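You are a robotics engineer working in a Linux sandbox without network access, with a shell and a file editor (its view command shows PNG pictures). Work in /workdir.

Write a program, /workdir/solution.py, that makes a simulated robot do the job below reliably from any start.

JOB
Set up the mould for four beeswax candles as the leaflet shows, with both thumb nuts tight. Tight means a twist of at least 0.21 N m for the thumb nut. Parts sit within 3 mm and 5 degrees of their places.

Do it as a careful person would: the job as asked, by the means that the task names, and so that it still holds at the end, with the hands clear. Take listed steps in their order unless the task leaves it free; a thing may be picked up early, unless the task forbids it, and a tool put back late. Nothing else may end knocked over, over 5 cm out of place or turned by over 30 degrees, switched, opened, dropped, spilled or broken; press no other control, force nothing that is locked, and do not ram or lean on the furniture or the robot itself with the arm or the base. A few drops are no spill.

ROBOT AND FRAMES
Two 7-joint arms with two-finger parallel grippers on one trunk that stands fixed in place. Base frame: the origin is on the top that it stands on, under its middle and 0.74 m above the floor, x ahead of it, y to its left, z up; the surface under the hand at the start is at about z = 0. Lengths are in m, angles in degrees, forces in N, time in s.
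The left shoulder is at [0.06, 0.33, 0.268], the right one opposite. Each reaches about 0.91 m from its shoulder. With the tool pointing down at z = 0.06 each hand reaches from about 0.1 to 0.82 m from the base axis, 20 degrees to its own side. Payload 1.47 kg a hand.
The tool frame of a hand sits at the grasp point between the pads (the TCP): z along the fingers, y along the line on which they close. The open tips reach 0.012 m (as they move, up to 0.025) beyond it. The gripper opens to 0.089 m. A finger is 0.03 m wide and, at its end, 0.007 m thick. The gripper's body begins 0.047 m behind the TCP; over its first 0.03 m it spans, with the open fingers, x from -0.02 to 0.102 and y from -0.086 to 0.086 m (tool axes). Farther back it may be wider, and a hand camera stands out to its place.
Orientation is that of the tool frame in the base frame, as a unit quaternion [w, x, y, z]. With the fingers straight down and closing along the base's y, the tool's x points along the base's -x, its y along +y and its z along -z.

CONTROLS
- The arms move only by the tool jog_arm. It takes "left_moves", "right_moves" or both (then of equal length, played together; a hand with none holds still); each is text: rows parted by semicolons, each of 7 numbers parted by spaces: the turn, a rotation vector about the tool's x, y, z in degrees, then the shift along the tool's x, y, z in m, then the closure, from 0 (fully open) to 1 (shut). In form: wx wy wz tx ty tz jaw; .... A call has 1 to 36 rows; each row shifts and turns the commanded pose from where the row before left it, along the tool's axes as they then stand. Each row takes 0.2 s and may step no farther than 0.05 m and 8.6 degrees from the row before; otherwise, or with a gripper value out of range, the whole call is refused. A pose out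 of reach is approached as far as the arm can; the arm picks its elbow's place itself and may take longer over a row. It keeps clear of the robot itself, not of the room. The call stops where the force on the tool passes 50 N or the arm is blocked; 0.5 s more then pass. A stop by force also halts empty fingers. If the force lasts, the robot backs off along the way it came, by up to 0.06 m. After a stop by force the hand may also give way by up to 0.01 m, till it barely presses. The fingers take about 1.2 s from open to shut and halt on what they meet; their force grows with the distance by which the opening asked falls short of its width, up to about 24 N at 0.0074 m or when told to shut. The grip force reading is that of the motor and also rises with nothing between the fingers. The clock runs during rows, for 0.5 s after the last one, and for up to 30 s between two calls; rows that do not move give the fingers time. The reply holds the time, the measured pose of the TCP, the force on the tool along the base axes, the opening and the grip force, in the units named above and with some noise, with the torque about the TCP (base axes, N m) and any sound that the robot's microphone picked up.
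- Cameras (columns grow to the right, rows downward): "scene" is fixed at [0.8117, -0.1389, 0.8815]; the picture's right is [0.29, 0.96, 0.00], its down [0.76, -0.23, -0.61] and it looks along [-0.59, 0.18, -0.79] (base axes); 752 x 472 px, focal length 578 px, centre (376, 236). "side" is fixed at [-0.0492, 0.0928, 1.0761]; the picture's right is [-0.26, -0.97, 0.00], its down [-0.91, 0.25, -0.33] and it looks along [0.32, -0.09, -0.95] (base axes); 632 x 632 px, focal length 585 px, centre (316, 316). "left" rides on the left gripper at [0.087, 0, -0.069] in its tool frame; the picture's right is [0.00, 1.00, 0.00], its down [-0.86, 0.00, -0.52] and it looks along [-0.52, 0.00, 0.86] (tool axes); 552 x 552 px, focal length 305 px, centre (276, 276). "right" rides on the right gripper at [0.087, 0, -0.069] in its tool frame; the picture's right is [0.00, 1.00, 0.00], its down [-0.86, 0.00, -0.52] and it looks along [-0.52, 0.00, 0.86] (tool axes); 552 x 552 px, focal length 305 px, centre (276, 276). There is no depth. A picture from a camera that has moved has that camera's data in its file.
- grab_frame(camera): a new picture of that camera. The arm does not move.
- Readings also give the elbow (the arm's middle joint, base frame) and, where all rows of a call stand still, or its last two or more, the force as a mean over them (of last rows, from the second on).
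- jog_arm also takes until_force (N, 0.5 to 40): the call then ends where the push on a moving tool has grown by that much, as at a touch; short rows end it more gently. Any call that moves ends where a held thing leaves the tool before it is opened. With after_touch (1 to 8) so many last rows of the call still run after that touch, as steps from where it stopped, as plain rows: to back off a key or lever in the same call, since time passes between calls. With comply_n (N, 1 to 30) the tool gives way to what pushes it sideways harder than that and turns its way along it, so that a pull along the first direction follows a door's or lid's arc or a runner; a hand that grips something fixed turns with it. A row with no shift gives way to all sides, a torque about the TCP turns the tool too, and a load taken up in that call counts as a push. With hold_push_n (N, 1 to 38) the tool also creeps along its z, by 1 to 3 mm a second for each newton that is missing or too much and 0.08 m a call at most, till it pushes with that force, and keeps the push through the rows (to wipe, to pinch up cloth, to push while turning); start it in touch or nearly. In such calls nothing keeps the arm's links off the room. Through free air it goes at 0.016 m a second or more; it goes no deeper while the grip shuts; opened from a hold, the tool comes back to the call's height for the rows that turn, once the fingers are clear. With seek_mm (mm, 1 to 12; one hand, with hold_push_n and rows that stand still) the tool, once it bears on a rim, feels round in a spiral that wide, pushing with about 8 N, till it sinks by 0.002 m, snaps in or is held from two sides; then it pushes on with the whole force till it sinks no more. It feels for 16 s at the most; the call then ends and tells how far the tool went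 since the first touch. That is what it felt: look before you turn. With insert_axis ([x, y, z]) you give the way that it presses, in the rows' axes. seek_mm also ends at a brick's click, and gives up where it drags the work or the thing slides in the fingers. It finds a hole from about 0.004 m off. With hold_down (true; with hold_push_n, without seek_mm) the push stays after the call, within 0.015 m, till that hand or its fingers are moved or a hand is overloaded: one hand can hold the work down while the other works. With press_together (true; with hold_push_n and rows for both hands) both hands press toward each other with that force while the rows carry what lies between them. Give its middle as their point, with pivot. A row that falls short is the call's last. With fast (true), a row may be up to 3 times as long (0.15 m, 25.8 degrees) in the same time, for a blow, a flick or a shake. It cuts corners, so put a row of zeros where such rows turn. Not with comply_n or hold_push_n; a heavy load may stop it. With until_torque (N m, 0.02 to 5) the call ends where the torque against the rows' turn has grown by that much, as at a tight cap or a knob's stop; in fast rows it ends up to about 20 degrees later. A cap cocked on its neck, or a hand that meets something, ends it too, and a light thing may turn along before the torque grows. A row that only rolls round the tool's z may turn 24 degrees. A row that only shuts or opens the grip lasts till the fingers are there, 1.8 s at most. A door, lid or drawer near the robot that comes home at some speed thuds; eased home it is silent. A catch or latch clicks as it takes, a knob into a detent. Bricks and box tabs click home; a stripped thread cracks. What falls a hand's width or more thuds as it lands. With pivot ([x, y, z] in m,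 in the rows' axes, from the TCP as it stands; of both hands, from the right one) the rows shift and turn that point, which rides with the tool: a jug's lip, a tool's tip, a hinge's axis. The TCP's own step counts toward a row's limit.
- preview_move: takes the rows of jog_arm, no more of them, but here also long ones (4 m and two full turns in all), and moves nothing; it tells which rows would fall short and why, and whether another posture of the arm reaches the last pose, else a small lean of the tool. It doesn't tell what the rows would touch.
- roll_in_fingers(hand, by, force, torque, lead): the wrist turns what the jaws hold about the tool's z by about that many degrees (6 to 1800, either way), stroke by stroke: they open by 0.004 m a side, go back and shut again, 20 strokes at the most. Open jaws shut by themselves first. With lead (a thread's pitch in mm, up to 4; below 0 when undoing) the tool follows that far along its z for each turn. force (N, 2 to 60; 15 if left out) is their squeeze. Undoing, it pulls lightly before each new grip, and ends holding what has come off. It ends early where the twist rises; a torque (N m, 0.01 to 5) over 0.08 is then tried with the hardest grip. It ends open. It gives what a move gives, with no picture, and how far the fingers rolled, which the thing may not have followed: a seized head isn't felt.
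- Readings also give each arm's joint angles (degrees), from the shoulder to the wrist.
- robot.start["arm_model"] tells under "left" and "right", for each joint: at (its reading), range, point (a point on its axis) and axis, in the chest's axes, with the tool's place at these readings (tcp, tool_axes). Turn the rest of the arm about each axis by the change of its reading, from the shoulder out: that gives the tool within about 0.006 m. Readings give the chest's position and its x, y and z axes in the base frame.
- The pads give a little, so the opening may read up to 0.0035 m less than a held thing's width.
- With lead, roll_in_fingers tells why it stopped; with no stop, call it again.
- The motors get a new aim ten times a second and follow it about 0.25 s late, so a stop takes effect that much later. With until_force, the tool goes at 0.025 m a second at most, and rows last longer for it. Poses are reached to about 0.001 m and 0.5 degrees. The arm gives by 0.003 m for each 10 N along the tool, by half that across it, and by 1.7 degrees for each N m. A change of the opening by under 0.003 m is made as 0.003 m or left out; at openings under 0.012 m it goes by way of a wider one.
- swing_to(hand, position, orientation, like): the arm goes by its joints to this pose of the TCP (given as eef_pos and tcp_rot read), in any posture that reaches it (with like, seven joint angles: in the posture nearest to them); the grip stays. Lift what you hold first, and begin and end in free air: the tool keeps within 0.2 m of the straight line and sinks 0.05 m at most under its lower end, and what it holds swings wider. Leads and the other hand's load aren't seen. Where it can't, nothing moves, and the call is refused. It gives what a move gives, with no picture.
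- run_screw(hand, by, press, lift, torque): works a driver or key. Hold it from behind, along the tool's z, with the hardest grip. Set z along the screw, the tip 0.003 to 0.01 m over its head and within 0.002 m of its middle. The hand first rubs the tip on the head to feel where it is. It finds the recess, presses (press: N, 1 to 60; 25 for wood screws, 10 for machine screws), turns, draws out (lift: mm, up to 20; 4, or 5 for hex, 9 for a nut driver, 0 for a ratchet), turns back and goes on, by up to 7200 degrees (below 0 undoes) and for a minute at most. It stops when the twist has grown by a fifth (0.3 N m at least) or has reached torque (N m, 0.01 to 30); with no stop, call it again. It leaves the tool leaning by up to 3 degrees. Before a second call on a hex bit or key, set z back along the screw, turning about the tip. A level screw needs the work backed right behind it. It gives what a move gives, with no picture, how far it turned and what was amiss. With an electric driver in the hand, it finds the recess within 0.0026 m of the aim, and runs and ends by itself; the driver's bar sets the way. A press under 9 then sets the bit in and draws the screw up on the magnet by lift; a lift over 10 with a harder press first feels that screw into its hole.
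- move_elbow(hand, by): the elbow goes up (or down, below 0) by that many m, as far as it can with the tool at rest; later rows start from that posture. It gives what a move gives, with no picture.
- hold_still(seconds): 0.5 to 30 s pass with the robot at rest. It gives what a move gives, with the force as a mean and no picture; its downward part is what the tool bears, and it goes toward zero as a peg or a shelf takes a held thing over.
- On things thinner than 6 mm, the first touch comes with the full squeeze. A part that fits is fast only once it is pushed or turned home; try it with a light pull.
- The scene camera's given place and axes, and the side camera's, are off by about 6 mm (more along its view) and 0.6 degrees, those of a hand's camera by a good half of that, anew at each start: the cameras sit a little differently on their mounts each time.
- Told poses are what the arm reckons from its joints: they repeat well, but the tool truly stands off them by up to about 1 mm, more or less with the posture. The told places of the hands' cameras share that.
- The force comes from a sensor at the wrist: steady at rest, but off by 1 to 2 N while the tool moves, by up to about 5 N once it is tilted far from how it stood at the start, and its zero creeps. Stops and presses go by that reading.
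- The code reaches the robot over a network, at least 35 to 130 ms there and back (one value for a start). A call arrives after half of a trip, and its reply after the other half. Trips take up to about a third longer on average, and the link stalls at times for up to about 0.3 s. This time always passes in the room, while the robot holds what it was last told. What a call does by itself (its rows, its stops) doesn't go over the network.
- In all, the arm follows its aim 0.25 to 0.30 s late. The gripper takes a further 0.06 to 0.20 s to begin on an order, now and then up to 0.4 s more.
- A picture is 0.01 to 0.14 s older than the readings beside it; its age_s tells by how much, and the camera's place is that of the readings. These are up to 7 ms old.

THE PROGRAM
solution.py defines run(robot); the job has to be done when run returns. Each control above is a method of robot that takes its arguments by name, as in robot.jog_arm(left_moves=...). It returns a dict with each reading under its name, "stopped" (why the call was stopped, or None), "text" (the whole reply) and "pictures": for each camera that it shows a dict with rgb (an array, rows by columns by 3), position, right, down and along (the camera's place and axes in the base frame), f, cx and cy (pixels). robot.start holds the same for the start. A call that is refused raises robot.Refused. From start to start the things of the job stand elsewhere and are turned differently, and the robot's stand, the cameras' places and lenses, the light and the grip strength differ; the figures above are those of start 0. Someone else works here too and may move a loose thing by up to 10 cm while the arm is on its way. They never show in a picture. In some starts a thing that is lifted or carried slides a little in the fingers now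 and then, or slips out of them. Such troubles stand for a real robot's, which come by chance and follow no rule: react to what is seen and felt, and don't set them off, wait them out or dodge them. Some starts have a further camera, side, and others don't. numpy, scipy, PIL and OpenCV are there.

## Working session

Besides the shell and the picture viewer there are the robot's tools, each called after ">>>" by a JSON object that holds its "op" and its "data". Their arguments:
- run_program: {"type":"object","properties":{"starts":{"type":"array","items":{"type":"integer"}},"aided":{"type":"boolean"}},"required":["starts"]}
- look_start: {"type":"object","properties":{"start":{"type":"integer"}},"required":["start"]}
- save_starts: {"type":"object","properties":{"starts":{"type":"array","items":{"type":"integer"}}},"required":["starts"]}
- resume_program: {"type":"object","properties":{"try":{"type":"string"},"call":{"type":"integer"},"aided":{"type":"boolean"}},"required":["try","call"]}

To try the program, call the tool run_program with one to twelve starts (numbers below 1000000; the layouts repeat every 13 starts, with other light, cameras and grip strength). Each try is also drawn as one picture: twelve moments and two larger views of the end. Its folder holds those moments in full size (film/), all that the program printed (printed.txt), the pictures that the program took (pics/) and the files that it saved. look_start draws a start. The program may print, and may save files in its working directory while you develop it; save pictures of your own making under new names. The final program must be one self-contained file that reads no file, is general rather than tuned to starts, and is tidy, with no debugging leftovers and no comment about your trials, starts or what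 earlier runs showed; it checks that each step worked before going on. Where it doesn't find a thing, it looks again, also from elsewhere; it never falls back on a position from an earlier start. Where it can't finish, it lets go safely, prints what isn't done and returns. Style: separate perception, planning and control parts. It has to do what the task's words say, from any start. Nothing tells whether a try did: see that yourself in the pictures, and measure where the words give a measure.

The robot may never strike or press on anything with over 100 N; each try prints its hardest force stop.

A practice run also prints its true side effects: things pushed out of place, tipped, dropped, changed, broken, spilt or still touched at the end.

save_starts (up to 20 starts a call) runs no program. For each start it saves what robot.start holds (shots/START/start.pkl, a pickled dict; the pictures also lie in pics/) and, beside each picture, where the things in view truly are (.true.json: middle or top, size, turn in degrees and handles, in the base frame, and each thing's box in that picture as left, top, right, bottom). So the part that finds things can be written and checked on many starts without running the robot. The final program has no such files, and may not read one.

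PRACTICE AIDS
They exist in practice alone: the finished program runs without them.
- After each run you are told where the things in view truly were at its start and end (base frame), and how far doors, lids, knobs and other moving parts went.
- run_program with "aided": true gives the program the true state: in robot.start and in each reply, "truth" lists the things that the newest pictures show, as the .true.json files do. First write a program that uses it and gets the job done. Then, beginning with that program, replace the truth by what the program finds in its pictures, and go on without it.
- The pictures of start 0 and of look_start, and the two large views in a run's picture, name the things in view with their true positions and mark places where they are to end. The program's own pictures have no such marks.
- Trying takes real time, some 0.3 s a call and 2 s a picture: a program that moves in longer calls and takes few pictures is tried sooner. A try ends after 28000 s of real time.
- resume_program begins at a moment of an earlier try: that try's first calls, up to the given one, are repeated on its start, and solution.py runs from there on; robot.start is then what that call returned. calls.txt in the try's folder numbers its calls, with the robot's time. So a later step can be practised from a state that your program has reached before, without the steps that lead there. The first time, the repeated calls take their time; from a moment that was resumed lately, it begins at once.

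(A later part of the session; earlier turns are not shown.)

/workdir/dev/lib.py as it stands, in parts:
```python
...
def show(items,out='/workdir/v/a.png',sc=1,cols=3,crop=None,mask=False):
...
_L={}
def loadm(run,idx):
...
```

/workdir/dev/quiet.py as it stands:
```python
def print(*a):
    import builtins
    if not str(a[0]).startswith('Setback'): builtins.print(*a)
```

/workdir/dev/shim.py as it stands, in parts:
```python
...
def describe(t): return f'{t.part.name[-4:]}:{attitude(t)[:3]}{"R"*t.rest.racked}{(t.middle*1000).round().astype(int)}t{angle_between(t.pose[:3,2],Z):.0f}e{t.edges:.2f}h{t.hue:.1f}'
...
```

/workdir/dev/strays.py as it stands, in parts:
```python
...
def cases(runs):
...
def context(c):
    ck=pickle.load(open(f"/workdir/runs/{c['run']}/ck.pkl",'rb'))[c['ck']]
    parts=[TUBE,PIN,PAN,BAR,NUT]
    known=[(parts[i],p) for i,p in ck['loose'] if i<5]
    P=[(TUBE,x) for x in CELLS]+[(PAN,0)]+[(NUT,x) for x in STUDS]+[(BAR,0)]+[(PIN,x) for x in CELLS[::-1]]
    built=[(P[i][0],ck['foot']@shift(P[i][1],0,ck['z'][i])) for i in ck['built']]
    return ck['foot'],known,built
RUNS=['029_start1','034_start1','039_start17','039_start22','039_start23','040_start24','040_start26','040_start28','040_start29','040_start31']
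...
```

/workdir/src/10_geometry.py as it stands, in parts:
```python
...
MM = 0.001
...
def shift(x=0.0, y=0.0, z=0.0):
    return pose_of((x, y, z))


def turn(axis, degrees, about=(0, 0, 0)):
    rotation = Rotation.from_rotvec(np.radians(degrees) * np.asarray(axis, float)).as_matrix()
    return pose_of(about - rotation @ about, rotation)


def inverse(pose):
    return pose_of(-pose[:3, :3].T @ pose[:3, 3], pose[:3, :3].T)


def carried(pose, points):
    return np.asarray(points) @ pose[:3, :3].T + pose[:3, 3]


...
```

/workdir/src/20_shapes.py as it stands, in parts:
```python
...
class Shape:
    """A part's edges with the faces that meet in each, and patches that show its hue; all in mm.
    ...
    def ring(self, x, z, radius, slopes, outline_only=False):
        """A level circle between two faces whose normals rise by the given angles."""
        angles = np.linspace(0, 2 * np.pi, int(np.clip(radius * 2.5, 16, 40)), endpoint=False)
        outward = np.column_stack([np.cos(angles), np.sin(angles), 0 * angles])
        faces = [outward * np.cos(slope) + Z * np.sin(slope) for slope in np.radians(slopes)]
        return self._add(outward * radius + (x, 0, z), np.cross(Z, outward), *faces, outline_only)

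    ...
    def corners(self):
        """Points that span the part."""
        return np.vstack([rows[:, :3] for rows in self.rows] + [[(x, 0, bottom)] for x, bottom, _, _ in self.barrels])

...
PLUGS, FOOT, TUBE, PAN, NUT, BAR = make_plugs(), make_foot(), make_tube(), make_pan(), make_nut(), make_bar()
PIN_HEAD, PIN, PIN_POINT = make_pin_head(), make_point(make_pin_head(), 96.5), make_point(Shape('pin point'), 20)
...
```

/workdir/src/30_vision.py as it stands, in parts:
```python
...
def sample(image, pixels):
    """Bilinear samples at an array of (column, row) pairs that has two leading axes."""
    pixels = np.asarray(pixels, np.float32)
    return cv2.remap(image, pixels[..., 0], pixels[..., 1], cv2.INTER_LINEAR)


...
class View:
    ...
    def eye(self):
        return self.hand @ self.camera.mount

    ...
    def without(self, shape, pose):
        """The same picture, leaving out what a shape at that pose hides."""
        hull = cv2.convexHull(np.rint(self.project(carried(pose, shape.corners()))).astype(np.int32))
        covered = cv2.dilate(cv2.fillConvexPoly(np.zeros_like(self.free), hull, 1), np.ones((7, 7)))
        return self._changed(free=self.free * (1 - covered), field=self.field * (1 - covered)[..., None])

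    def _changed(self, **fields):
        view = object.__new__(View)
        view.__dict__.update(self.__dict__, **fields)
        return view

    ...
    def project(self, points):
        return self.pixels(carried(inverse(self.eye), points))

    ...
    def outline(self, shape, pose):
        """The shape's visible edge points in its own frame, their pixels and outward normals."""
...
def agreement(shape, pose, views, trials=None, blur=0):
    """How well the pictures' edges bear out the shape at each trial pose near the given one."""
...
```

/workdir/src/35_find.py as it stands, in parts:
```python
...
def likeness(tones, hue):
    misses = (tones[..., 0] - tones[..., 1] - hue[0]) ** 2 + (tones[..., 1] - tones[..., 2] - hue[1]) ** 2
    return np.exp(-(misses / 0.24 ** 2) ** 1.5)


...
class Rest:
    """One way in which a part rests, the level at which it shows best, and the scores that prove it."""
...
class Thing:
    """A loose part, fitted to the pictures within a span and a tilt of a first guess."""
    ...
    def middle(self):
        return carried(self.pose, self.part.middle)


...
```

```bash
cd /workdir && nproc && free -g && python3 dev/strays.py && cat dev/shim.py && cat dev/see.py && python3 dev/see.py 040_start28 "[25,26,27]" 1 3
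```

```text
2
               total        used        free      shared  buff/cache   available
Mem:               3           0           2           0           0           3
Swap:              0           0           0
029_start1 thumb nut 52 [ 0.24 -0.04] nut:upr [ 0.282 -0.29   0.008]
034_start1 thumb nut 2 [0.27 0.25] nut:fli [0.221 0.221 0.015]
034_start1 thumb nut 45 [0.25 0.38] nut:lyi [0.362 0.026 0.013]
034_start1 thumb nut 75 [0.38 0.04] nut:fli [ 0.358 -0.019  0.008]
034_start1 thumb nut 85 [ 0.37 -0.01] None None
039_start17 tube 32 [ 0.31 -0.01] tube:upr [ 0.35  -0.036  0.04 ]
039_start17 tube 42 [ 0.34 -0.05] tube:lyi [0.36  0.164 0.02 ]
039_start17 tube 57 [0.35 0.04] tube:lyi [ 0.298 -0.033  0.02 ]
039_start22 thumb nut 47 [0.25 0.25] nut:upr [0.213 0.27  0.015]
039_start23 tube 27 [ 0.31 -0.26] tube:lyi [ 0.32  -0.214  0.027]
039_start23 thumb nut 67 [0.25 0.25] None None
039_start23 thumb nut 73 [0.27 0.27] None None
039_start23 thumb nut 79 [0.27 0.27] None None
039_start23 thumb nut 85 [0.26 0.27] None None
039_start23 thumb nut 91 [0.27 0.25] None None
039_start23 thumb nut 97 [0.27 0.25] None None
039_start23 thumb nut 103 [0.27 0.25] None None
039_start23 thumb nut 109 [0.27 0.26] None None
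039_start23 thumb nut 115 [0.26 0.26] None None
039_start23 thumb nut 121 [0.25 0.25] None None
039_start23 thumb nut 127 [0.27 0.26] None None
039_start23 thumb nut 133 [0.27 0.26] None None
039_start23 thumb nut 139 [0.28 0.27] None None
040_start24 thumb nut 62 [0.26 0.12] nut:upr [0.289 0.073 0.007]
040_start26 tube 22 [ 0.3 -0.2] tube:upr [ 0.295 -0.198  0.047]
040_start26 tube 37 [ 0.27 -0.31] tube:upr [ 0.287 -0.295  0.048]
040_start26 thumb nut 82 [0.28 0.27] nut:upr [0.271 0.291 0.032]
040_start28 tube 27 [ 0.31 -0.15] tube:uprR [ 0.208 -0.18   0.048]
040_start28 tube 115 [ 0.25 -0.19] tube:uprR [ 0.209 -0.28   0.048]
040_start28 tube 203 [ 0.25 -0.26] tube:lyi [ 0.294 -0.367  0.02 ]
040_start28 tube 455 [0.36 0.03] tube:lyi [ 0.314 -0.611  0.038]
040_start28 tube 698 [ 0.32 -0.41] tube:lyi [ 0.318 -0.612  0.034]
040_start28 tube 803 [ 0.32 -0.4 ] pan:uprR [0.348 0.337 0.024]
040_start28 thumb nut 1056 [0.25 0.38] nut:upr [0.242 0.313 0.015]
040_start29 tube 22 [ 0.3  -0.19] tube:uprR [ 0.3   -0.281  0.048]
040_start29 tube 105 [ 0.31 -0.29] tube:lyi [ 0.283 -0.237  0.028]
040_start29 tube 130 [ 0.25 -0.18] tube:upr [ 0.223 -0.18   0.048]
040_start29 thumb nut 165 [0.27 0.17] nut:upr [0.312 0.258 0.015]
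040_start29 thumb nut 180 [0.26 0.39] nut:upr [0.256 0.389 0.015]

import pickle as _pk
_LOG=[]; _T=[]; _NOW=[0]; _CK=[]; _RESTS=RACKED+ASTRAY; _START={}; _FIX=[LEAFLET_STAND,HOLDERS[PIN],HOLDERS[TUBE]]
np.set_printoptions(precision=2,suppress=True,linewidth=200)
def keep(arm,picture):
    p=dict(picture); p['rgb']=cv2.imencode('.png',p['rgb'])[1]
    _LOG.append(dict(tag=f't{_NOW[0]:.0f}',side=arm.side,pic=p,mount=arm.camera.mount,held=arm.held,part=arm.grasp and arm.grasp.part.name,read={k:v for k,v in arm.reply.items() if k not in('pictures','arm_model')}))
def _f(a):
    if isinstance(a,np.ndarray) and a.shape==(4,4):
        return '<'+' '.join(f'{v:.1f}' for v in a[:3,3]*1000)+'|'+' '.join(f'{v:.1f}' for v in rotation_from(np.eye(4),a))+'>'
    if isinstance(a,(list,tuple)): return '['+' '.join(map(_f,a))+']'
    if isinstance(a,(float,np.floating)): return f'{a:.4g}'
    return str(a)
def describe(t): return f'{t.part.name[-4:]}:{attitude(t)[:3]}{"R"*t.rest.racked}{(t.middle*1000).round().astype(int)}t{angle_between(t.pose[:3,2],Z):.0f}e{t.edges:.2f}h{t.hue:.1f}'
def trace(*a): _T.append(f't{_NOW[0]:.0f} p{len(_LOG)-1} '+' '.join(map(_f,a)))
def heard(arm,control,arguments):
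    r=arm.reply; _NOW[0]=r['t']; s=r['stopped']
    if s and 'asked' not in s: trace('STOP',arm.side,arm.pose,s[:200])
    if 'out of reach' in r['text']: trace('REACH',arm.side,arm.pose)
    for k,v in r.items():
        if 'sound' in k or 'heard' in k: trace('SOUND',k,v)
def _places(j): return j.tubes+j.pan+j.nuts+j.bar+j.pins
def checkpoint(j):
    b=j.bench; P=_places(j)
    if j.fitter.holder(): return
    _CK.append(dict(t=_NOW[0],foot=b.foot,built=[P.index(p) for p in b.built],z=[p.z for p in P],loose=[(_RESTS.index(t.rest),t.pose) for t in b.loose],
        fixtures=[(_FIX.index(s),p) for s,p in b.fixtures],arms={s:(a.camera.mount,a.aim,a.jaw) for s,a in b.arms.items()},walls={P.index(k):v for k,v in j.tightener.wall_heights.items()},
        steps=len(j.steps)+_START.get('cut',0),start=_START,last=b.last_seen))
    _pk.dump(_CK,open('ck.pkl','wb')); trace('CK',len(_CK)-1,len(b.built))
def _restore(j,c):
    b=j.bench; P=_places(j); b.foot=c['foot']; b.built=[P[i] for i in c['built']]; b.last_seen=c['last'] if c['last'].ndim==1 else c['last'][:3,3]
    for p,z in zip(P,c['z']): p.z=z
    for i,pose in c['loose']:
        t=object.__new__(Thing); t.rest=_RESTS[i]; t.part=t.rest.part; t.pose=pose; t.edges=t.hue=1; b.loose.append(t)
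    b.fixtures=[(_FIX[s],p) for s,p in c['fixtures']]
    for s,a in b.arms.items(): a.camera.mount,a.aim,a.jaw=c['arms'][s]
    j.tightener.wall_heights={P[k]:v for k,v in c['walls'].items()}; j.steps=j.steps[-c['steps']:]
_FAULTS=dict(globals().get('FAULTS',{})); _CARRIES={}; _swing=Arm.swing
def _faulty(arm,pose,joints):
    g=arm.grasp
    if g and distance(pose,arm.aim)>0.13 and g.attitude==UPRIGHT:
        n=g.part.name.split()[-1]; k=_CARRIES[n]=_CARRIES.get(n,-1)+1
        if (n,k) in _FAULTS:
            f=_FAULTS[n,k]; rng=np.random.default_rng(int(arm.aim[0,3]*1e5)%1000+k); f=rng.uniform(0.15,0.9) if f is None else f
            a=arm.aim; m=pose_of(a[:3,3]*(1-f)+f*pose[:3,3],a[:3,:3]@Rotation.from_rotvec(np.radians(rotation_from(a,pose))*f).as_matrix())
            _swing(arm,m,arm.kinematics.posture(m)[0]); arm.grasp=None; arm.jaw=1-(g.grip.width+0.012)/0.089
            arm.move(shift(*(0.06*unit(pose[:3,3]-a[:3,3])))@m,step=0.02); trace('INJECTED',n,arm.aim)
            raise Setback(f'the {g.part.name} slipped out of the fingers (injected)',arm.aim[:3,3])
    _swing(arm,pose,joints)
if _FAULTS: Arm.swing=_faulty
def run(robot):
    try:
        c=_pk.loads(RESUME) if 'RESUME' in globals() else None
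        if c: robot.start.update(c['start'])
        _START.update({k:robot.start[k] for k in('arm_model','chest position')})
        j=Job(robot)
        if c: _restore(j,c)
        if 'STOP_AFTER' in globals(): j.steps=j.steps[:len(j.steps)-8+STOP_AFTER]; _START['cut']=8-STOP_AFTER
        if 'experiment' in globals(): experiment(j,robot)
        else: j.do()
    except Exception:
        import traceback; trace('CRASH',traceback.format_exc()); print('CRASH',traceback.format_exc()[-400:])
    finally:
        open('trace.txt','w').write('\n'.join(_T)+'\n'); _pk.dump(_LOG,open('log.pkl','wb')); _pk.dump(_CK,open('ck.pkl','wb')); print('end t',_NOW[0])
exec(open('/workdir/dev/lib.py').read())
vs=loadm(sys.argv[1],eval(sys.argv[2])); sc=float(sys.argv[3]) if len(sys.argv)>3 else 0.7
show([(v,[]) for v in vs],sc=sc,cols=min(len(vs),int(sys.argv[4]) if len(sys.argv)>4 else 3))
```

View /workdir/v/a.png

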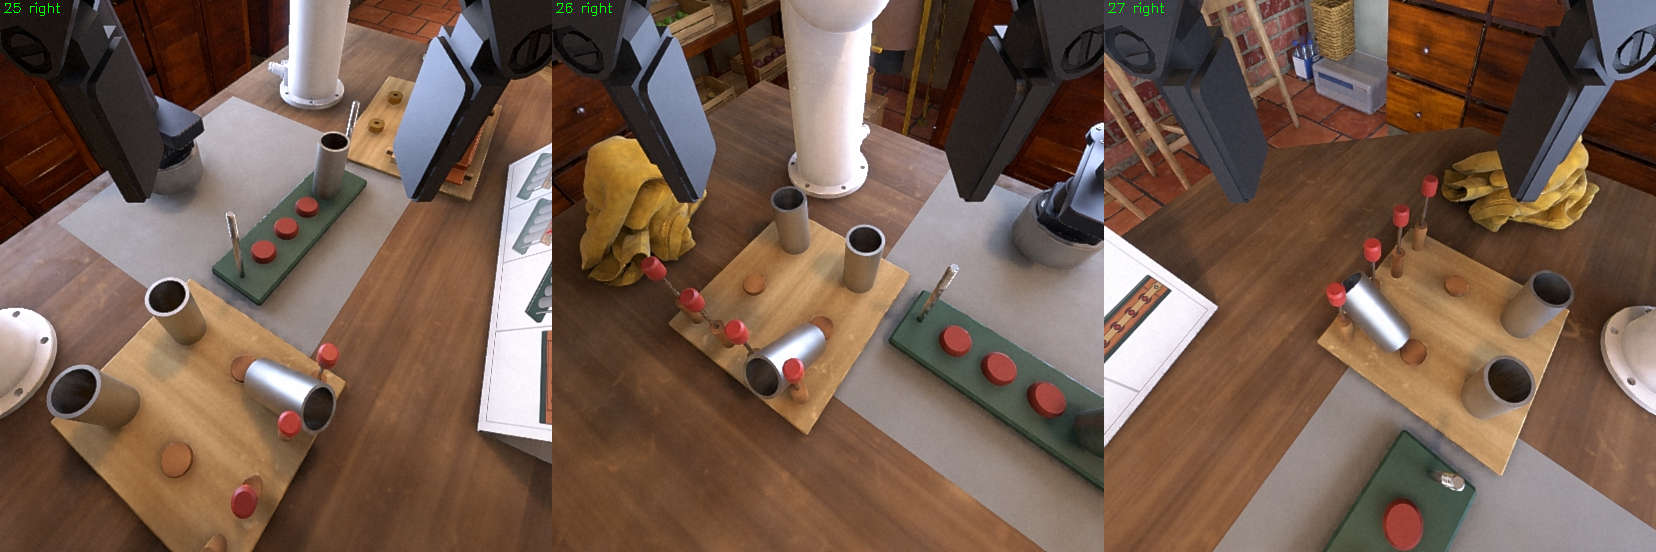

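```bash
cd /workdir && cat > dev/scan_test.py <<'E'
exec(open('/workdir/dev/strays.py').read())
import time
TUBE.hue=(0.12,0.1); TUBE.patches=np.array([(0,0,z) for z in (12,26,40,54,68)])*MM
def tilts(step,most):
    return [turn(Z,yaw)@turn(Y,tilt) for tilt in np.arange(0,most+1,step) for yaw in np.linspace(0,360,max(1,round(360*np.sin(np.radians(tilt))/step)),endpoint=False)]
def blurred(v,s): return v._changed(field=cv2.GaussianBlur(v.field,(0,0),s))
def sweep(part,pose,views,offsets,n=48):
    total=np.zeros(len(offsets)); count=0
    for view in views:
        points,pixels,normals=view.outline(part,pose)
        if len(points)<8: continue
        k=np.linspace(0,len(points)-1,n).astype(int); nx,ny=normals[k].T
        placed=carried(inverse(view.eye)@pose,points[k]).astype(np.float32)+(offsets@view.eye[:3,:3]).astype(np.float32)[:,None]
        found=sample(view.field,placed[...,:2]/placed[...,2:]*np.float32(view.focal)+view.centre.astype(np.float32))
        total+=found[...,0]@(nx*nx-ny*ny)+found[...,1]@(2*nx*ny); count+=n
    return total/max(count,1)
def scan(part,views,middle,step,most,supports,blur,grid=0.005,count=12,tile=0.06):
    soft=[blurred(v,blur) for v in views]; g=np.arange(-tile,tile,grid)
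    offsets=np.stack(np.meshgrid(g,g,supports),-1).reshape(-1,3); out=[]
    for dx,dy in [(-1,-1),(-1,1),(1,-1),(1,1)]:
        for T in tilts(step,most):
            pose=T@shift(*-part.middle); pose=shift(middle[0]+dx*tile,middle[1]+dy*tile,-carried(pose,part.corners())[:,2].min())@pose
            s=sweep(part,pose,soft,offsets); k=s.argmax(); out.append((s[k],shift(*offsets[k])@pose))
    out.sort(key=lambda o:-o[0]); res=[]
    for s,p in out:
        m=carried(p,part.middle)
        if all(np.linalg.norm(m-carried(q,part.middle))>0.012 or abs(p[:3,2]@q[:3,2])<0.9 for _,q in res): res.append((s,p))
        if len(res)==count: break
    return res
if __name__=='__main__':
  R=Rest(TUBE,np.eye(4),0,(0,30),edges=0.68,hue=0.4)
  for c in cases(RUNS):
    if c['part']!='tube': continue
    vs=loadm(c['run'],range(c['k']-2,c['k']+1)); foot,known,built=context(c)
    for s,p in known+built:
        if s is TUBE or s is PIN: vs=[v.without(s,p) for v in vs]
    t0=time.time(); res=scan(TUBE,vs,c['spot'],15,90,(0,0.008,0.016),3); t1=time.time()
    th=[Thing(R,p,vs,0.007,12) for s,p in res]; o=np.argsort([-t.certainty for t in th])
    print(c['run'],c['k'],c['what'],c['at'],f'{t1-t0:.1f}s {time.time()-t1:.1f}s',*[f'\n    #{i} s{res[i][0]:.2f} {describe(th[i])}' for i in o[:3]])
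E
python3 dev/scan_test.py
```

```text
029_start1 thumb nut 52 [ 0.24 -0.04] nut:upr [ 0.282 -0.29   0.008]
034_start1 thumb nut 2 [0.27 0.25] nut:fli [0.221 0.221 0.015]
034_start1 thumb nut 45 [0.25 0.38] nut:lyi [0.362 0.026 0.013]
034_start1 thumb nut 75 [0.38 0.04] nut:fli [ 0.358 -0.019  0.008]
034_start1 thumb nut 85 [ 0.37 -0.01] None None
039_start17 tube 32 [ 0.31 -0.01] tube:upr [ 0.35  -0.036  0.04 ]
039_start17 tube 42 [ 0.34 -0.05] tube:lyi [0.36  0.164 0.02 ]
039_start17 tube 57 [0.35 0.04] tube:lyi [ 0.298 -0.033  0.02 ]
039_start22 thumb nut 47 [0.25 0.25] nut:upr [0.213 0.27  0.015]
039_start23 tube 27 [ 0.31 -0.26] tube:lyi [ 0.32  -0.214  0.027]
039_start23 thumb nut 67 [0.25 0.25] None None
039_start23 thumb nut 73 [0.27 0.27] None None
039_start23 thumb nut 79 [0.27 0.27] None None
039_start23 thumb nut 85 [0.26 0.27] None None
039_start23 thumb nut 91 [0.27 0.25] None None
039_start23 thumb nut 97 [0.27 0.25] None None
039_start23 thumb nut 103 [0.27 0.25] None None
039_start23 thumb nut 109 [0.27 0.26] None None
039_start23 thumb nut 115 [0.26 0.26] None None
039_start23 thumb nut 121 [0.25 0.25] None None
039_start23 thumb nut 127 [0.27 0.26] None None
039_start23 thumb nut 133 [0.27 0.26] None None
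039_start23 thumb nut 139 [0.28 0.27] None None
040_start24 thumb nut 62 [0.26 0.12] nut:upr [0.289 0.073 0.007]
040_start26 tube 22 [ 0.3 -0.2] tube:upr [ 0.295 -0.198  0.047]
040_start26 tube 37 [ 0.27 -0.31] tube:upr [ 0.287 -0.295  0.048]
040_start26 thumb nut 82 [0.28 0.27] nut:upr [0.271 0.291 0.032]
040_start28 tube 27 [ 0.31 -0.15] tube:uprR [ 0.208 -0.18   0.048]
040_start28 tube 115 [ 0.25 -0.19] tube:uprR [ 0.209 -0.28   0.048]
040_start28 tube 203 [ 0.25 -0.26] tube:lyi [ 0.294 -0.367  0.02 ]
040_start28 tube 455 [0.36 0.03] tube:lyi [ 0.314 -0.611  0.038]
040_start28 tube 698 [ 0.32 -0.41] tube:lyi [ 0.318 -0.612  0.034]
040_start28 tube 803 [ 0.32 -0.4 ] pan:uprR [0.348 0.337 0.024]
040_start28 thumb nut 1056 [0.25 0.38] nut:upr [0.242 0.313 0.015]
040_start29 tube 22 [ 0.3  -0.19] tube:uprR [ 0.3   -0.281  0.048]
040_start29 tube 105 [ 0.31 -0.29] tube:lyi [ 0.283 -0.237  0.028]
040_start29 tube 130 [ 0.25 -0.18] tube:upr [ 0.223 -0.18   0.048]
040_start29 thumb nut 165 [0.27 0.17] nut:upr [0.312 0.258 0.015]
040_start29 thumb nut 180 [0.26 0.39] nut:upr [0.256 0.389 0.015]
039_start17 32 tube:upr [ 0.35  -0.036  0.04 ] 4.6s 2.8s 
    #0 s0.44 tube:upr[350 -36  40]t0e0.96h0.8 
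    #2 s0.32 tube:upr[353 -27  38]t13e0.88h0.6 
    #4 s0.30 tube:upr[342 -38  41]t12e0.88h0.7
039_start17 42 tube:lyi [0.36  0.164 0.02 ] 4.7s 2.6s 
    #1 s0.23 tube:lyi[231 -63  41]t80e0.49h0.3 
    #11 s0.18 tube:lyi[231 -55  39]t61e0.32h0.4 
    #5 s0.20 tube:lyi[226 -66  13]t77e0.30h0.5
039_start17 57 tube:lyi [ 0.298 -0.033  0.02 ] 4.4s 2.4s 
    #0 s0.29 tube:lyi[299 -33  18]t89e0.85h1.0 
    #7 s0.21 tube:lyi[320 -42  55]t54e0.48h0.9 
    #6 s0.22 tube:lyi[301 -37  33]t59e0.42h1.0
039_start23 27 tube:lyi [ 0.32  -0.214  0.027] 4.1s 2.2s 
    #0 s0.29 tube:lyi[ 320 -213   27]t90e1.00h1.0 
    #8 s0.20 tube:lyi[ 322 -218   38]t60e0.59h1.0 
    #1 s0.24 tube:lyi[ 269 -217   42]t83e0.44h0.4
040_start26 22 tube:upr [ 0.295 -0.198  0.047] 4.2s 2.6s 
    #0 s0.40 tube:upr[ 295 -198   48]t0e0.93h0.8 
    #1 s0.36 tube:upr[ 288 -186   46]t19e0.76h0.6 
    #4 s0.29 tube:upr[ 284 -204   47]t17e0.74h0.5
040_start26 37 tube:upr [ 0.287 -0.295  0.048] 4.2s 2.6s 
    #0 s0.37 tube:upr[ 288 -296   48]t1e0.93h0.8 
    #2 s0.32 tube:upr[ 287 -293   48]t3e0.85h0.8 
    #6 s0.29 tube:upr[ 276 -298   47]t16e0.80h0.4
040_start28 27 tube:uprR [ 0.208 -0.18   0.048] 4.2s 2.3s 
    #1 s0.27 tube:lyi[ 341 -180   48]t49e1.01h0.8 
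    #7 s0.22 tube:lyi[311 -87  29]t81e0.54h1.0 
    #9 s0.21 tube:lyi[ 341 -179   21]t95e0.44h0.7
040_start28 115 tube:uprR [ 0.209 -0.28   0.048] 4.2s 2.3s 
    #2 s0.24 tube:lyi[ 341 -179   49]t49e0.95h0.8 
    #5 s0.23 tube:lyi[ 341 -179   49]t49e0.95h0.8 
    #6 s0.23 tube:lyi[238 -70  22]t87e0.67h0.7
040_start28 203 tube:lyi [ 0.294 -0.367  0.02 ] 4.3s 2.3s 
    #0 s0.33 tube:lyi[ 295 -367   20]t90e1.19h1.0 
    #3 s0.23 tube:lyi[ 341 -180   49]t49e1.03h0.8 
    #2 s0.24 tube:lyi[ 341 -180   49]t49e1.03h0.8
040_start28 455 tube:lyi [ 0.314 -0.611  0.038] 4.3s 2.1s 
    #4 s0.20 tube:lyi[314 -82  29]t78e0.46h1.0 
    #5 s0.19 tube:lyi[330 -51  50]t71e0.39h1.0 
    #10 s0.16 tube:lyi[369 120  42]t58e0.41h0.3
040_start28 698 tube:lyi [ 0.318 -0.612  0.034] 4.2s 2.4s 
    #7 s0.17 tube:lyi[ 200 -308   50]t59e0.31h0.5 
    #9 s0.17 tube:lyi[ 208 -293   33]t82e0.41h0.3 
    #6 s0.18 tube:lyi[ 363 -294   13]t102e0.52h0.3
040_start28 803 pan:uprR [0.348 0.337 0.024] 4.3s 2.3s 
    #9 s0.17 tube:lyi[ 199 -305   49]t60e0.34h0.5 
    #2 s0.20 tube:lyi[ 364 -290   11]t103e0.65h0.3 
    #11 s0.16 tube:lyi[ 202 -290   24]t87e0.32h0.4
040_start29 22 tube:uprR [ 0.3   -0.281  0.048] 4.3s 2.2s 
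    #1 s0.25 tube:lyi[222 -68  31]t90e0.68h0.4 
    #5 s0.24 tube:lyi[ 258 -227   14]t90e0.68h1.0 
    #0 s0.27 tube:lyi[198 -84  21]t101e0.66h0.6
040_start29 105 tube:lyi [ 0.283 -0.237  0.028] 4.2s 2.3s 
    #0 s0.36 tube:lyi[ 283 -237   28]t90e0.99h1.0 
    #2 s0.26 tube:lyi[ 283 -237   28]t90e0.99h1.0 
    #4 s0.23 tube:lyi[ 226 -218   20]t91e0.46h0.5
040_start29 130 tube:upr [ 0.223 -0.18   0.048] 4.5s 2.6s 
    #0 s0.46 tube:upr[ 223 -180   47]t0e0.90h0.7 
    #2 s0.37 tube:upr[ 214 -169   50]t19e0.68h0.6 
    #3 s0.37 tube:upr[ 212 -172   46]t19e0.67h0.6
```

```bash
cd /workdir && sed -i "s/^if __name__=='__main__':/if __name__=='__main__' and sys.argv[0].endswith('strays.py'):/" dev/strays.py && cat > dev/t1.py <<'E'
exec(open('/workdir/dev/scan_test.py').read().split("if __name__=='__main__':\n  R")[0])
c=[c for c in cases(['040_start29'])][0]
vs=loadm(c['run'],range(c['k']-2,c['k']+1)); foot,known,built=context(c)
for s,p in known+built:
    if s is TUBE or s is PIN: vs=[v.without(s,p) for v in vs]
R=Rest(TUBE,np.eye(4),0,(0,30),edges=0.68,hue=0.4)
res=scan(TUBE,vs,c['spot'],15,90,(0,0.008,0.016),3)
th=[Thing(R,p,vs,0.007,12) for s,p in res]
for (s,p),t in zip(res,th): print(round(s,2),(carried(p,TUBE.middle)*1000).round(),describe(t),[round(agreement(TUBE,t.pose,[v]),2) for v in vs])
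show([(v,[(TUBE,th[5].pose)]) for v in vs],mask=True)
E
python3 dev/t1.py
```

```text
0.27 [205. -85.  20.] tube:lyi[198 -84  21]t101e0.66h0.6 [np.float64(0.52), np.float64(0.57), np.float64(0.75)]
0.25 [225. -75.  38.] tube:lyi[222 -68  31]t90e0.68h0.4 [np.float64(0.25), np.float64(0.58), np.float64(0.79)]
0.25 [225. -95.  48.] tube:upr[224 -95  54]t7e0.38h0.4 [np.float64(0.44), np.float64(0.33), np.float64(0.31)]
0.24 [220. -75.  20.] tube:lyi[218 -69  24]t102e0.56h0.4 [np.float64(0.54), np.float64(0.36), np.float64(0.58)]
0.24 [300. -75.  46.] tube:lyi[302 -75  38]t80e0.27h1.0 [np.float64(0.11), np.float64(0.37), np.float64(0.18)]
0.24 [ 260. -225.   20.] tube:lyi[ 258 -227   14]t90e0.68h1.0 [np.float64(0.17), np.float64(0.74), np.float64(0.61)]
0.23 [ 305. -225.   30.] tube:lyi[ 309 -223   36]t77e0.23h0.1 [np.float64(0.19), np.float64(0.16), np.float64(0.27)]
0.23 [ 215. -215.   30.] tube:lyi[ 212 -208   26]t83e0.40h0.7 [np.float64(0.27), np.float64(0.53), np.float64(0.27)]
0.22 [210. -90.  53.] tube:upr[206 -91  50]t34e0.44h0.6 [np.float64(0.4), np.float64(0.2), np.float64(0.48)]
0.21 [230. -85.  45.] tube:lyi[229 -85  53]t61e0.32h0.4 [np.float64(0.32), np.float64(0.24), np.float64(0.31)]
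0.21 [225. -75.  53.] tube:upr[218 -73  53]t39e0.36h0.3 [np.float64(0.41), np.float64(0.26), np.float64(0.32)]
0.2 [235. -80.  61.] tube:upr[236 -83  67]t32e0.45h0.5 [np.float64(0.45), np.float64(0.44), np.float64(0.12)]
```

View /workdir/v/a.png

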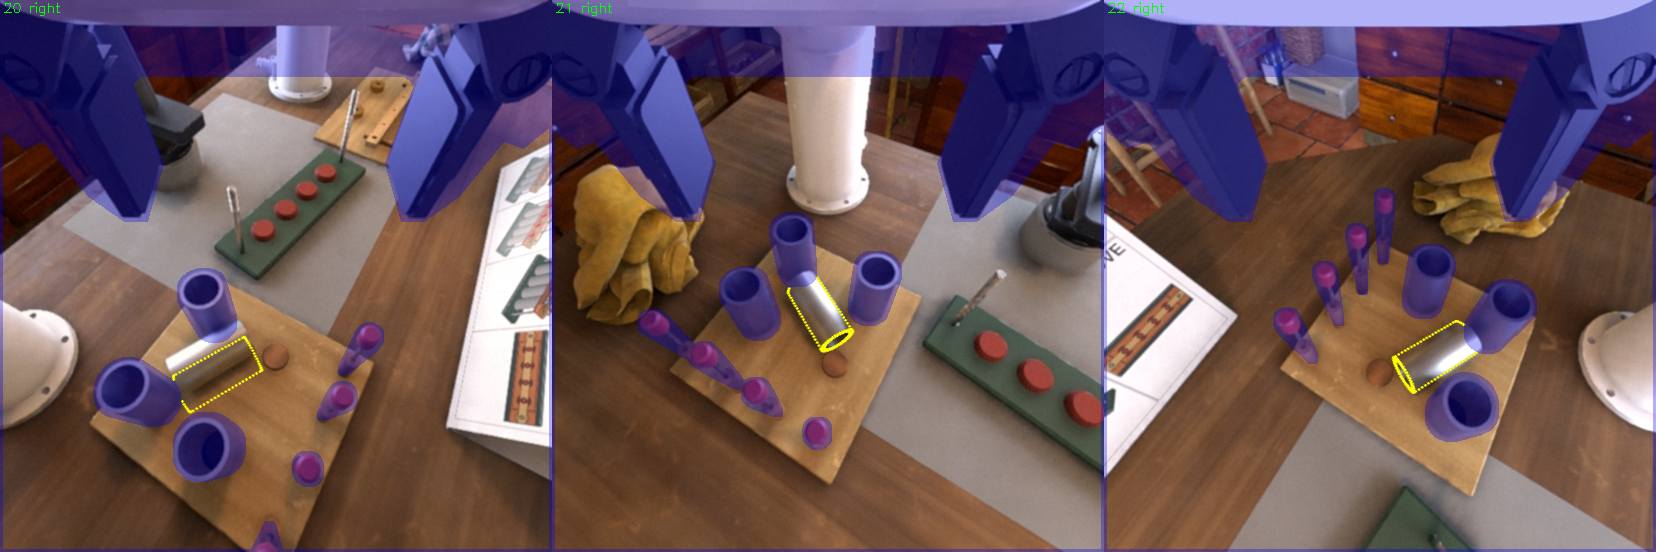

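```bash
cd /workdir && grep -n -A8 -m1 INJECTED runs/040_start29/trace.txt | cut -c1-200; cat > dev/t1.py <<'E'
exec(open('/workdir/dev/lib.py').read())
vs=loadm('040_start29',range(20,29)); p=shift(0.258,-0.227,0.028)
L=_L['040_start29']
for v in vs: v.tag=L[v.k]['tag']
show([(v,[(Shape('m').ring(0,0,4,(90,90)),p)]) for v in vs],crop=260,sc=1.3,cols=5)
E
python3 dev/t1.py
```

```text
10:t106 p17 INJECTED tube <300.7 -180.8 192.8|173.2 49.1 -0.0>
11-t106 p17 SETBACK the tube slipped out of the fingers (injected)
12-t113 p19 mould <0.2 0.1 0.0|0.0 0.0 -0.0> 0.89
13-t113 p19 seated tube <0.0 0.3 -0.9|0.0 0.0 -0.0> -0.01 1
14-t113 p19 seated tube <-0.2 0.4 -1.2|0.0 0.0 -0.0> 0.06 1
15-t113 p19 seated tube <0.4 0.4 0.3|0.0 0.0 -0.0> 0.01 1
16-t113 p19 seated tube <-0.5 0.2 0.1|0.0 0.0 -0.0> 0.12 1
17-t113 p19 CK 1 0
18-t124 p22 search tube [ 0.3  -0.19] tube:lyi[ 255 -222   28]t91e0.61h1.0 tube:upr[222 -89  48]t8e0.47h1.0
```

View /workdir/v/a.png

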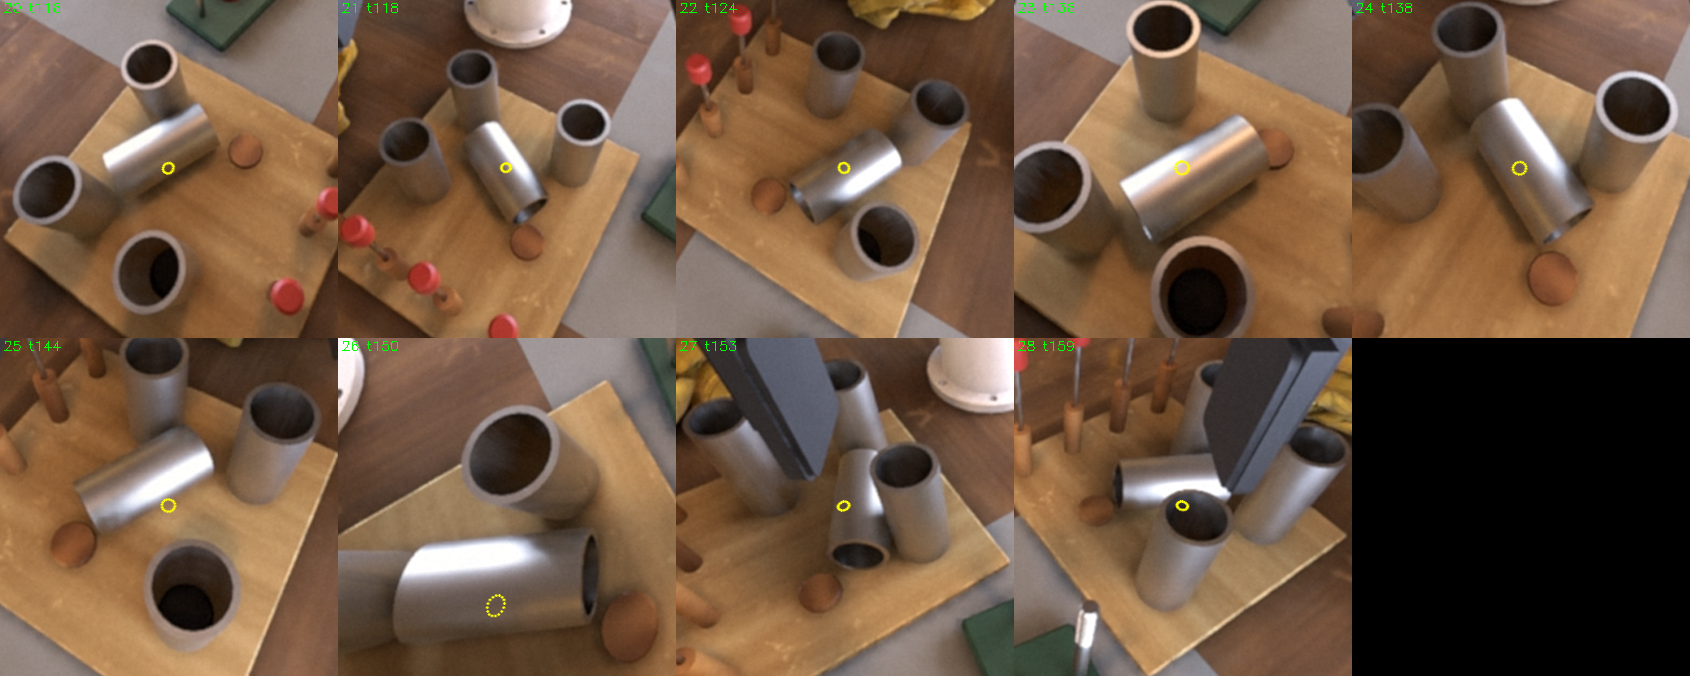

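```bash
cd /workdir && cp -r src src_v2 && ls runs | tr '\n' ' ' | tail -c 900; echo; cat > dev/scan2.py <<'E'
exec(open('/workdir/dev/strays.py').read())
import time
TUBE.hue=(0.12,0.1); TUBE.patches=np.array([(0,0,z) for z in (12,26,40,54,68)])*MM
SCANS={TUBE:(0.005,15,90,3,0.07),NUT:(0.0035,25,180,1.8,0.04),PIN:(0.004,6,110,2,0.145)}
def directions(step,most):
    return [turn(Z,yaw)@turn(Y,tilt) for tilt in np.linspace(0,most,round(most/step)+1) for yaw in np.linspace(0,360,max(1,round(360*np.sin(np.radians(tilt))/step)),endpoint=False)]
def sweep(part,pose,views,offsets,n=40):
    total=np.zeros(len(offsets))
    for view in views:
        points,pixels,normals=view.outline(part,pose)
        k=np.linspace(0,len(points)-1,n).astype(int); nx,ny=normals[k].T
        placed=carried(inverse(view.eye)@pose,points[k]).astype(np.float32)+(offsets@view.eye[:3,:3]).astype(np.float32)[:,None]
        found=sample(view.field,placed[...,:2]/placed[...,2:]*np.float32(view.focal)+view.centre.astype(np.float32))
        total+=found[...,0]@(nx*nx-ny*ny)+found[...,1]@(2*nx*ny)
    return total/(n*len(views))
def scan(part,views,middle,span,count=12,zr=None,W=0.0):
    grid,step,most,blur,top=SCANS[part]; zr=zr or (0.005,top)
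    ax=[np.arange(m-span,m+span,grid) for m in middle[:2]]+[np.arange(*zr,grid)]
    spots=np.stack(np.meshgrid(*ax),-1).reshape(len(ax[1]),-1,3); hue=0;shown=0
    for v in views:
        px=v.project(spots); hue=hue+sample(cv2.GaussianBlur(likeness(v.tones,part.hue),(0,0),blur)*v.free,px); shown=shown+sample(v.free,px)
    hue=hue/np.maximum(shown,2); spots=spots[hue>0.5]; hue=hue[hue>0.5]; scan.n=len(spots)
    soft=[v._changed(field=cv2.GaussianBlur(v.field,(0,0),blur)) for v in views]
    cell=((spots[:,:2]-middle[:2]+span)//0.135)@(1,100); out=[]; corners=part.corners(); anchor=part.patches.mean(0)
    for c in np.unique(cell):
        g=spots[cell==c]; h=hue[cell==c]; m=g.mean(0)
        for T in directions(step,most):
            pose=shift(*m)@T@shift(*-anchor); ok=g[:,2]-m[2]+carried(pose,corners)[:,2].min()>-0.004
            if not ok.any(): continue
            s=sweep(part,pose,soft,g[ok]-m)*(1-W+W*h[ok]); k=s.argmax(); out.append((s[k],shift(*(g[ok][k]-m))@pose))
    out.sort(key=lambda o:-o[0]); res=[]
    for s,p in out:
        m=carried(p,anchor)
        if all(np.linalg.norm(m-carried(q,anchor))>0.012 or p[:3,2]@q[:3,2]<0.9 for _,q in res): res.append((s,p))
        if len(res)==count: break
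    return res
if __name__=='__main__' and sys.argv[0].endswith('scan2.py'):
  P={'tube':TUBE,'nut':NUT,'pin':PIN}[sys.argv[1]]
  R=Rest(P,np.eye(4),0,(0,30),edges=0.68,hue=0.4)
  for c in cases(RUNS+sys.argv[2:]):
    if c['part']!=P.name or (c['run']=='039_start23' and c['k']>80): continue
    vs=loadm(c['run'],range(c['k']-2,c['k']+1)); foot,known,built=context(c)
    for s,p in known+built:
        if s in(TUBE,PIN,NUT): vs=[v.without(s,p) for v in vs]
    t0=time.time(); res=scan(P,vs,c['spot'],0.2,W=0.5); t1=time.time()
    th=[Thing(R,p,vs,0.005,12) for s,p in res]; o=np.argsort([-t.certainty for t in th])
    print(c['run'],c['k'],c['what'],c['at'],f'n{scan.n} {t1-t0:.1f}s',*[f'\n    #{i} s{res[i][0]:.2f} {describe(th[i])}' for i in o[:2]])
E
python3 dev/scan2.py nut > /tmp/nut.txt 2>&1 & python3 dev/scan2.py pin; wait; cat /tmp/nut.txt
```

```text
002_start0 003_start0 004_start0 005_start0 006_start0 007_start0 008_start0 009_start0 010_start0 011_start0 012_start0 013_start0 014_start0 015_start0 016_start0 017_start0 018_start0 019_start0 020_start0 021_start0 022_start1 022_start10 022_start11 022_start12 022_start2 022_start3 022_start4 022_start5 022_start6 022_start7 022_start8 022_start9 023_start1 024_start2 024_start3 024_start4 025_start0 025_start2 025_start3 026_start2 027_start2 028_start2 029_start1 030_start2 031_start2 032_start2 033_start1 034_start1 035_start1 036_start1 037_start1 038_start1 039_start14 039_start17 039_start20 039_start21 039_start22 039_start23 040_start24 040_start25 040_start26 040_start28 040_start29 040_start31 
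040_start26 124 pin:uprR [ 0.357 -0.279  0.065] n55 1.2s 
    #0 s0.25  pin:upr[ 354 -281   66]t3e0.54h0.8 
    #7 s0.11  pin:upr[ 356 -295   67]t16e0.51h0.8
040_start28 1085 pin:lyi [ 0.358 -0.037  0.005] n63 0.7s 
    #0 s0.41  pin:lyi[358 -37   5]t85e0.90h0.8 
    #1 s0.36  pin:lyi[358 -37   6]t84e0.90h0.8
040_start28 1100 pin:uprR [ 0.36  -0.256  0.065] n64 1.2s 
    #0 s0.21  pin:upr[ 355 -257   67]t6e0.53h0.9 
    #2 s0.16  pin:upr[ 346 -269   72]t22e0.33h0.9
040_start31 80 pin:lyi [0.314 0.012 0.005] n42 0.6s 
    #0 s0.41  pin:lyi[314  11   6]t88e0.87h0.7 
    #1 s0.36  pin:lyi[314  12   6]t84e0.81h0.7
029_start1 52 nut:upr [ 0.282 -0.29   0.008] n0 0.0s
034_start1 2 nut:fli [0.221 0.221 0.015] n468 0.3s 
    #0 s0.41  nut:upr[221 222  12]t4e1.08h0.8 
    #1 s0.38  nut:fli[221 221  16]t177e0.93h0.8
034_start1 45 nut:lyi [0.362 0.026 0.013] n364 0.2s 
    #0 s0.26  nut:lyi[337 438   6]t81e0.52h0.6 
    #4 s0.17  nut:lyi[336 437  27]t96e0.49h0.6
034_start1 75 nut:fli [ 0.358 -0.019  0.008] n466 0.3s 
    #0 s0.36  nut:upr[357 -18   5]t13e1.06h0.9 
    #1 s0.34  nut:upr[359 -18   5]t13e0.96h0.8
034_start1 85 None None n252 0.2s 
    #9 s0.22  nut:lyi[354 -17  14]t94e0.65h0.9 
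    #0 s0.31  nut:upr[356 -21  11]t12e0.47h0.7
039_start22 47 nut:upr [0.213 0.27  0.015] n492 0.3s 
    #0 s0.42  nut:upr[213 270  16]t1e1.14h0.9 
    #3 s0.32  nut:upr[210 269  18]t35e0.93h0.9
039_start23 67 None None n273 0.2s 
    #0 s0.42  nut:upr[149 186   2]t5e0.97h0.9 
    #1 s0.40  nut:fli[149 186   6]t179e0.92h0.9
039_start23 73 None None n247 0.2s 
    #0 s0.40  nut:upr[149 186   3]t2e0.94h0.9 
    #1 s0.40  nut:fli[149 186   6]t178e0.93h0.9
039_start23 79 None None n267 0.2s 
    #3 s0.31  nut:upr[150 186   5]t15e0.96h0.8 
    #0 s0.40  nut:fli[149 185   6]t178e0.93h0.9
040_start24 62 nut:upr [0.289 0.073 0.007] n366 0.2s 
    #3 s0.33  nut:upr[289  73   8]t9e1.17h1.0 
    #6 s0.30  nut:upr[288  72   8]t12e1.16h1.0
040_start26 82 nut:upr [0.271 0.291 0.032] n453 0.2s 
    #2 s0.31  nut:upr[269 291  33]t12e1.04h1.0 
    #0 s0.35  nut:upr[271 291  33]t10e1.04h1.0
040_start28 1056 nut:upr [0.242 0.313 0.015] n526 0.4s 
    #0 s0.44  nut:upr[242 313  14]t3e1.20h0.9 
    #1 s0.38  nut:fli[242 312  17]t176e0.89h0.9
040_start29 165 nut:upr [0.312 0.258 0.015] n488 0.2s 
    #2 s0.32  nut:upr[312 260  14]t9e1.10h0.9 
    #0 s0.34  nut:upr[310 259  15]t12e1.07h1.0
040_start29 180 nut:upr [0.256 0.389 0.015] n511 0.3s 
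    #0 s0.39  nut:upr[255 388  15]t11e1.11h1.0 
    #4 s0.33  nut:upr[256 389  15]t8e1.08h1.0
```

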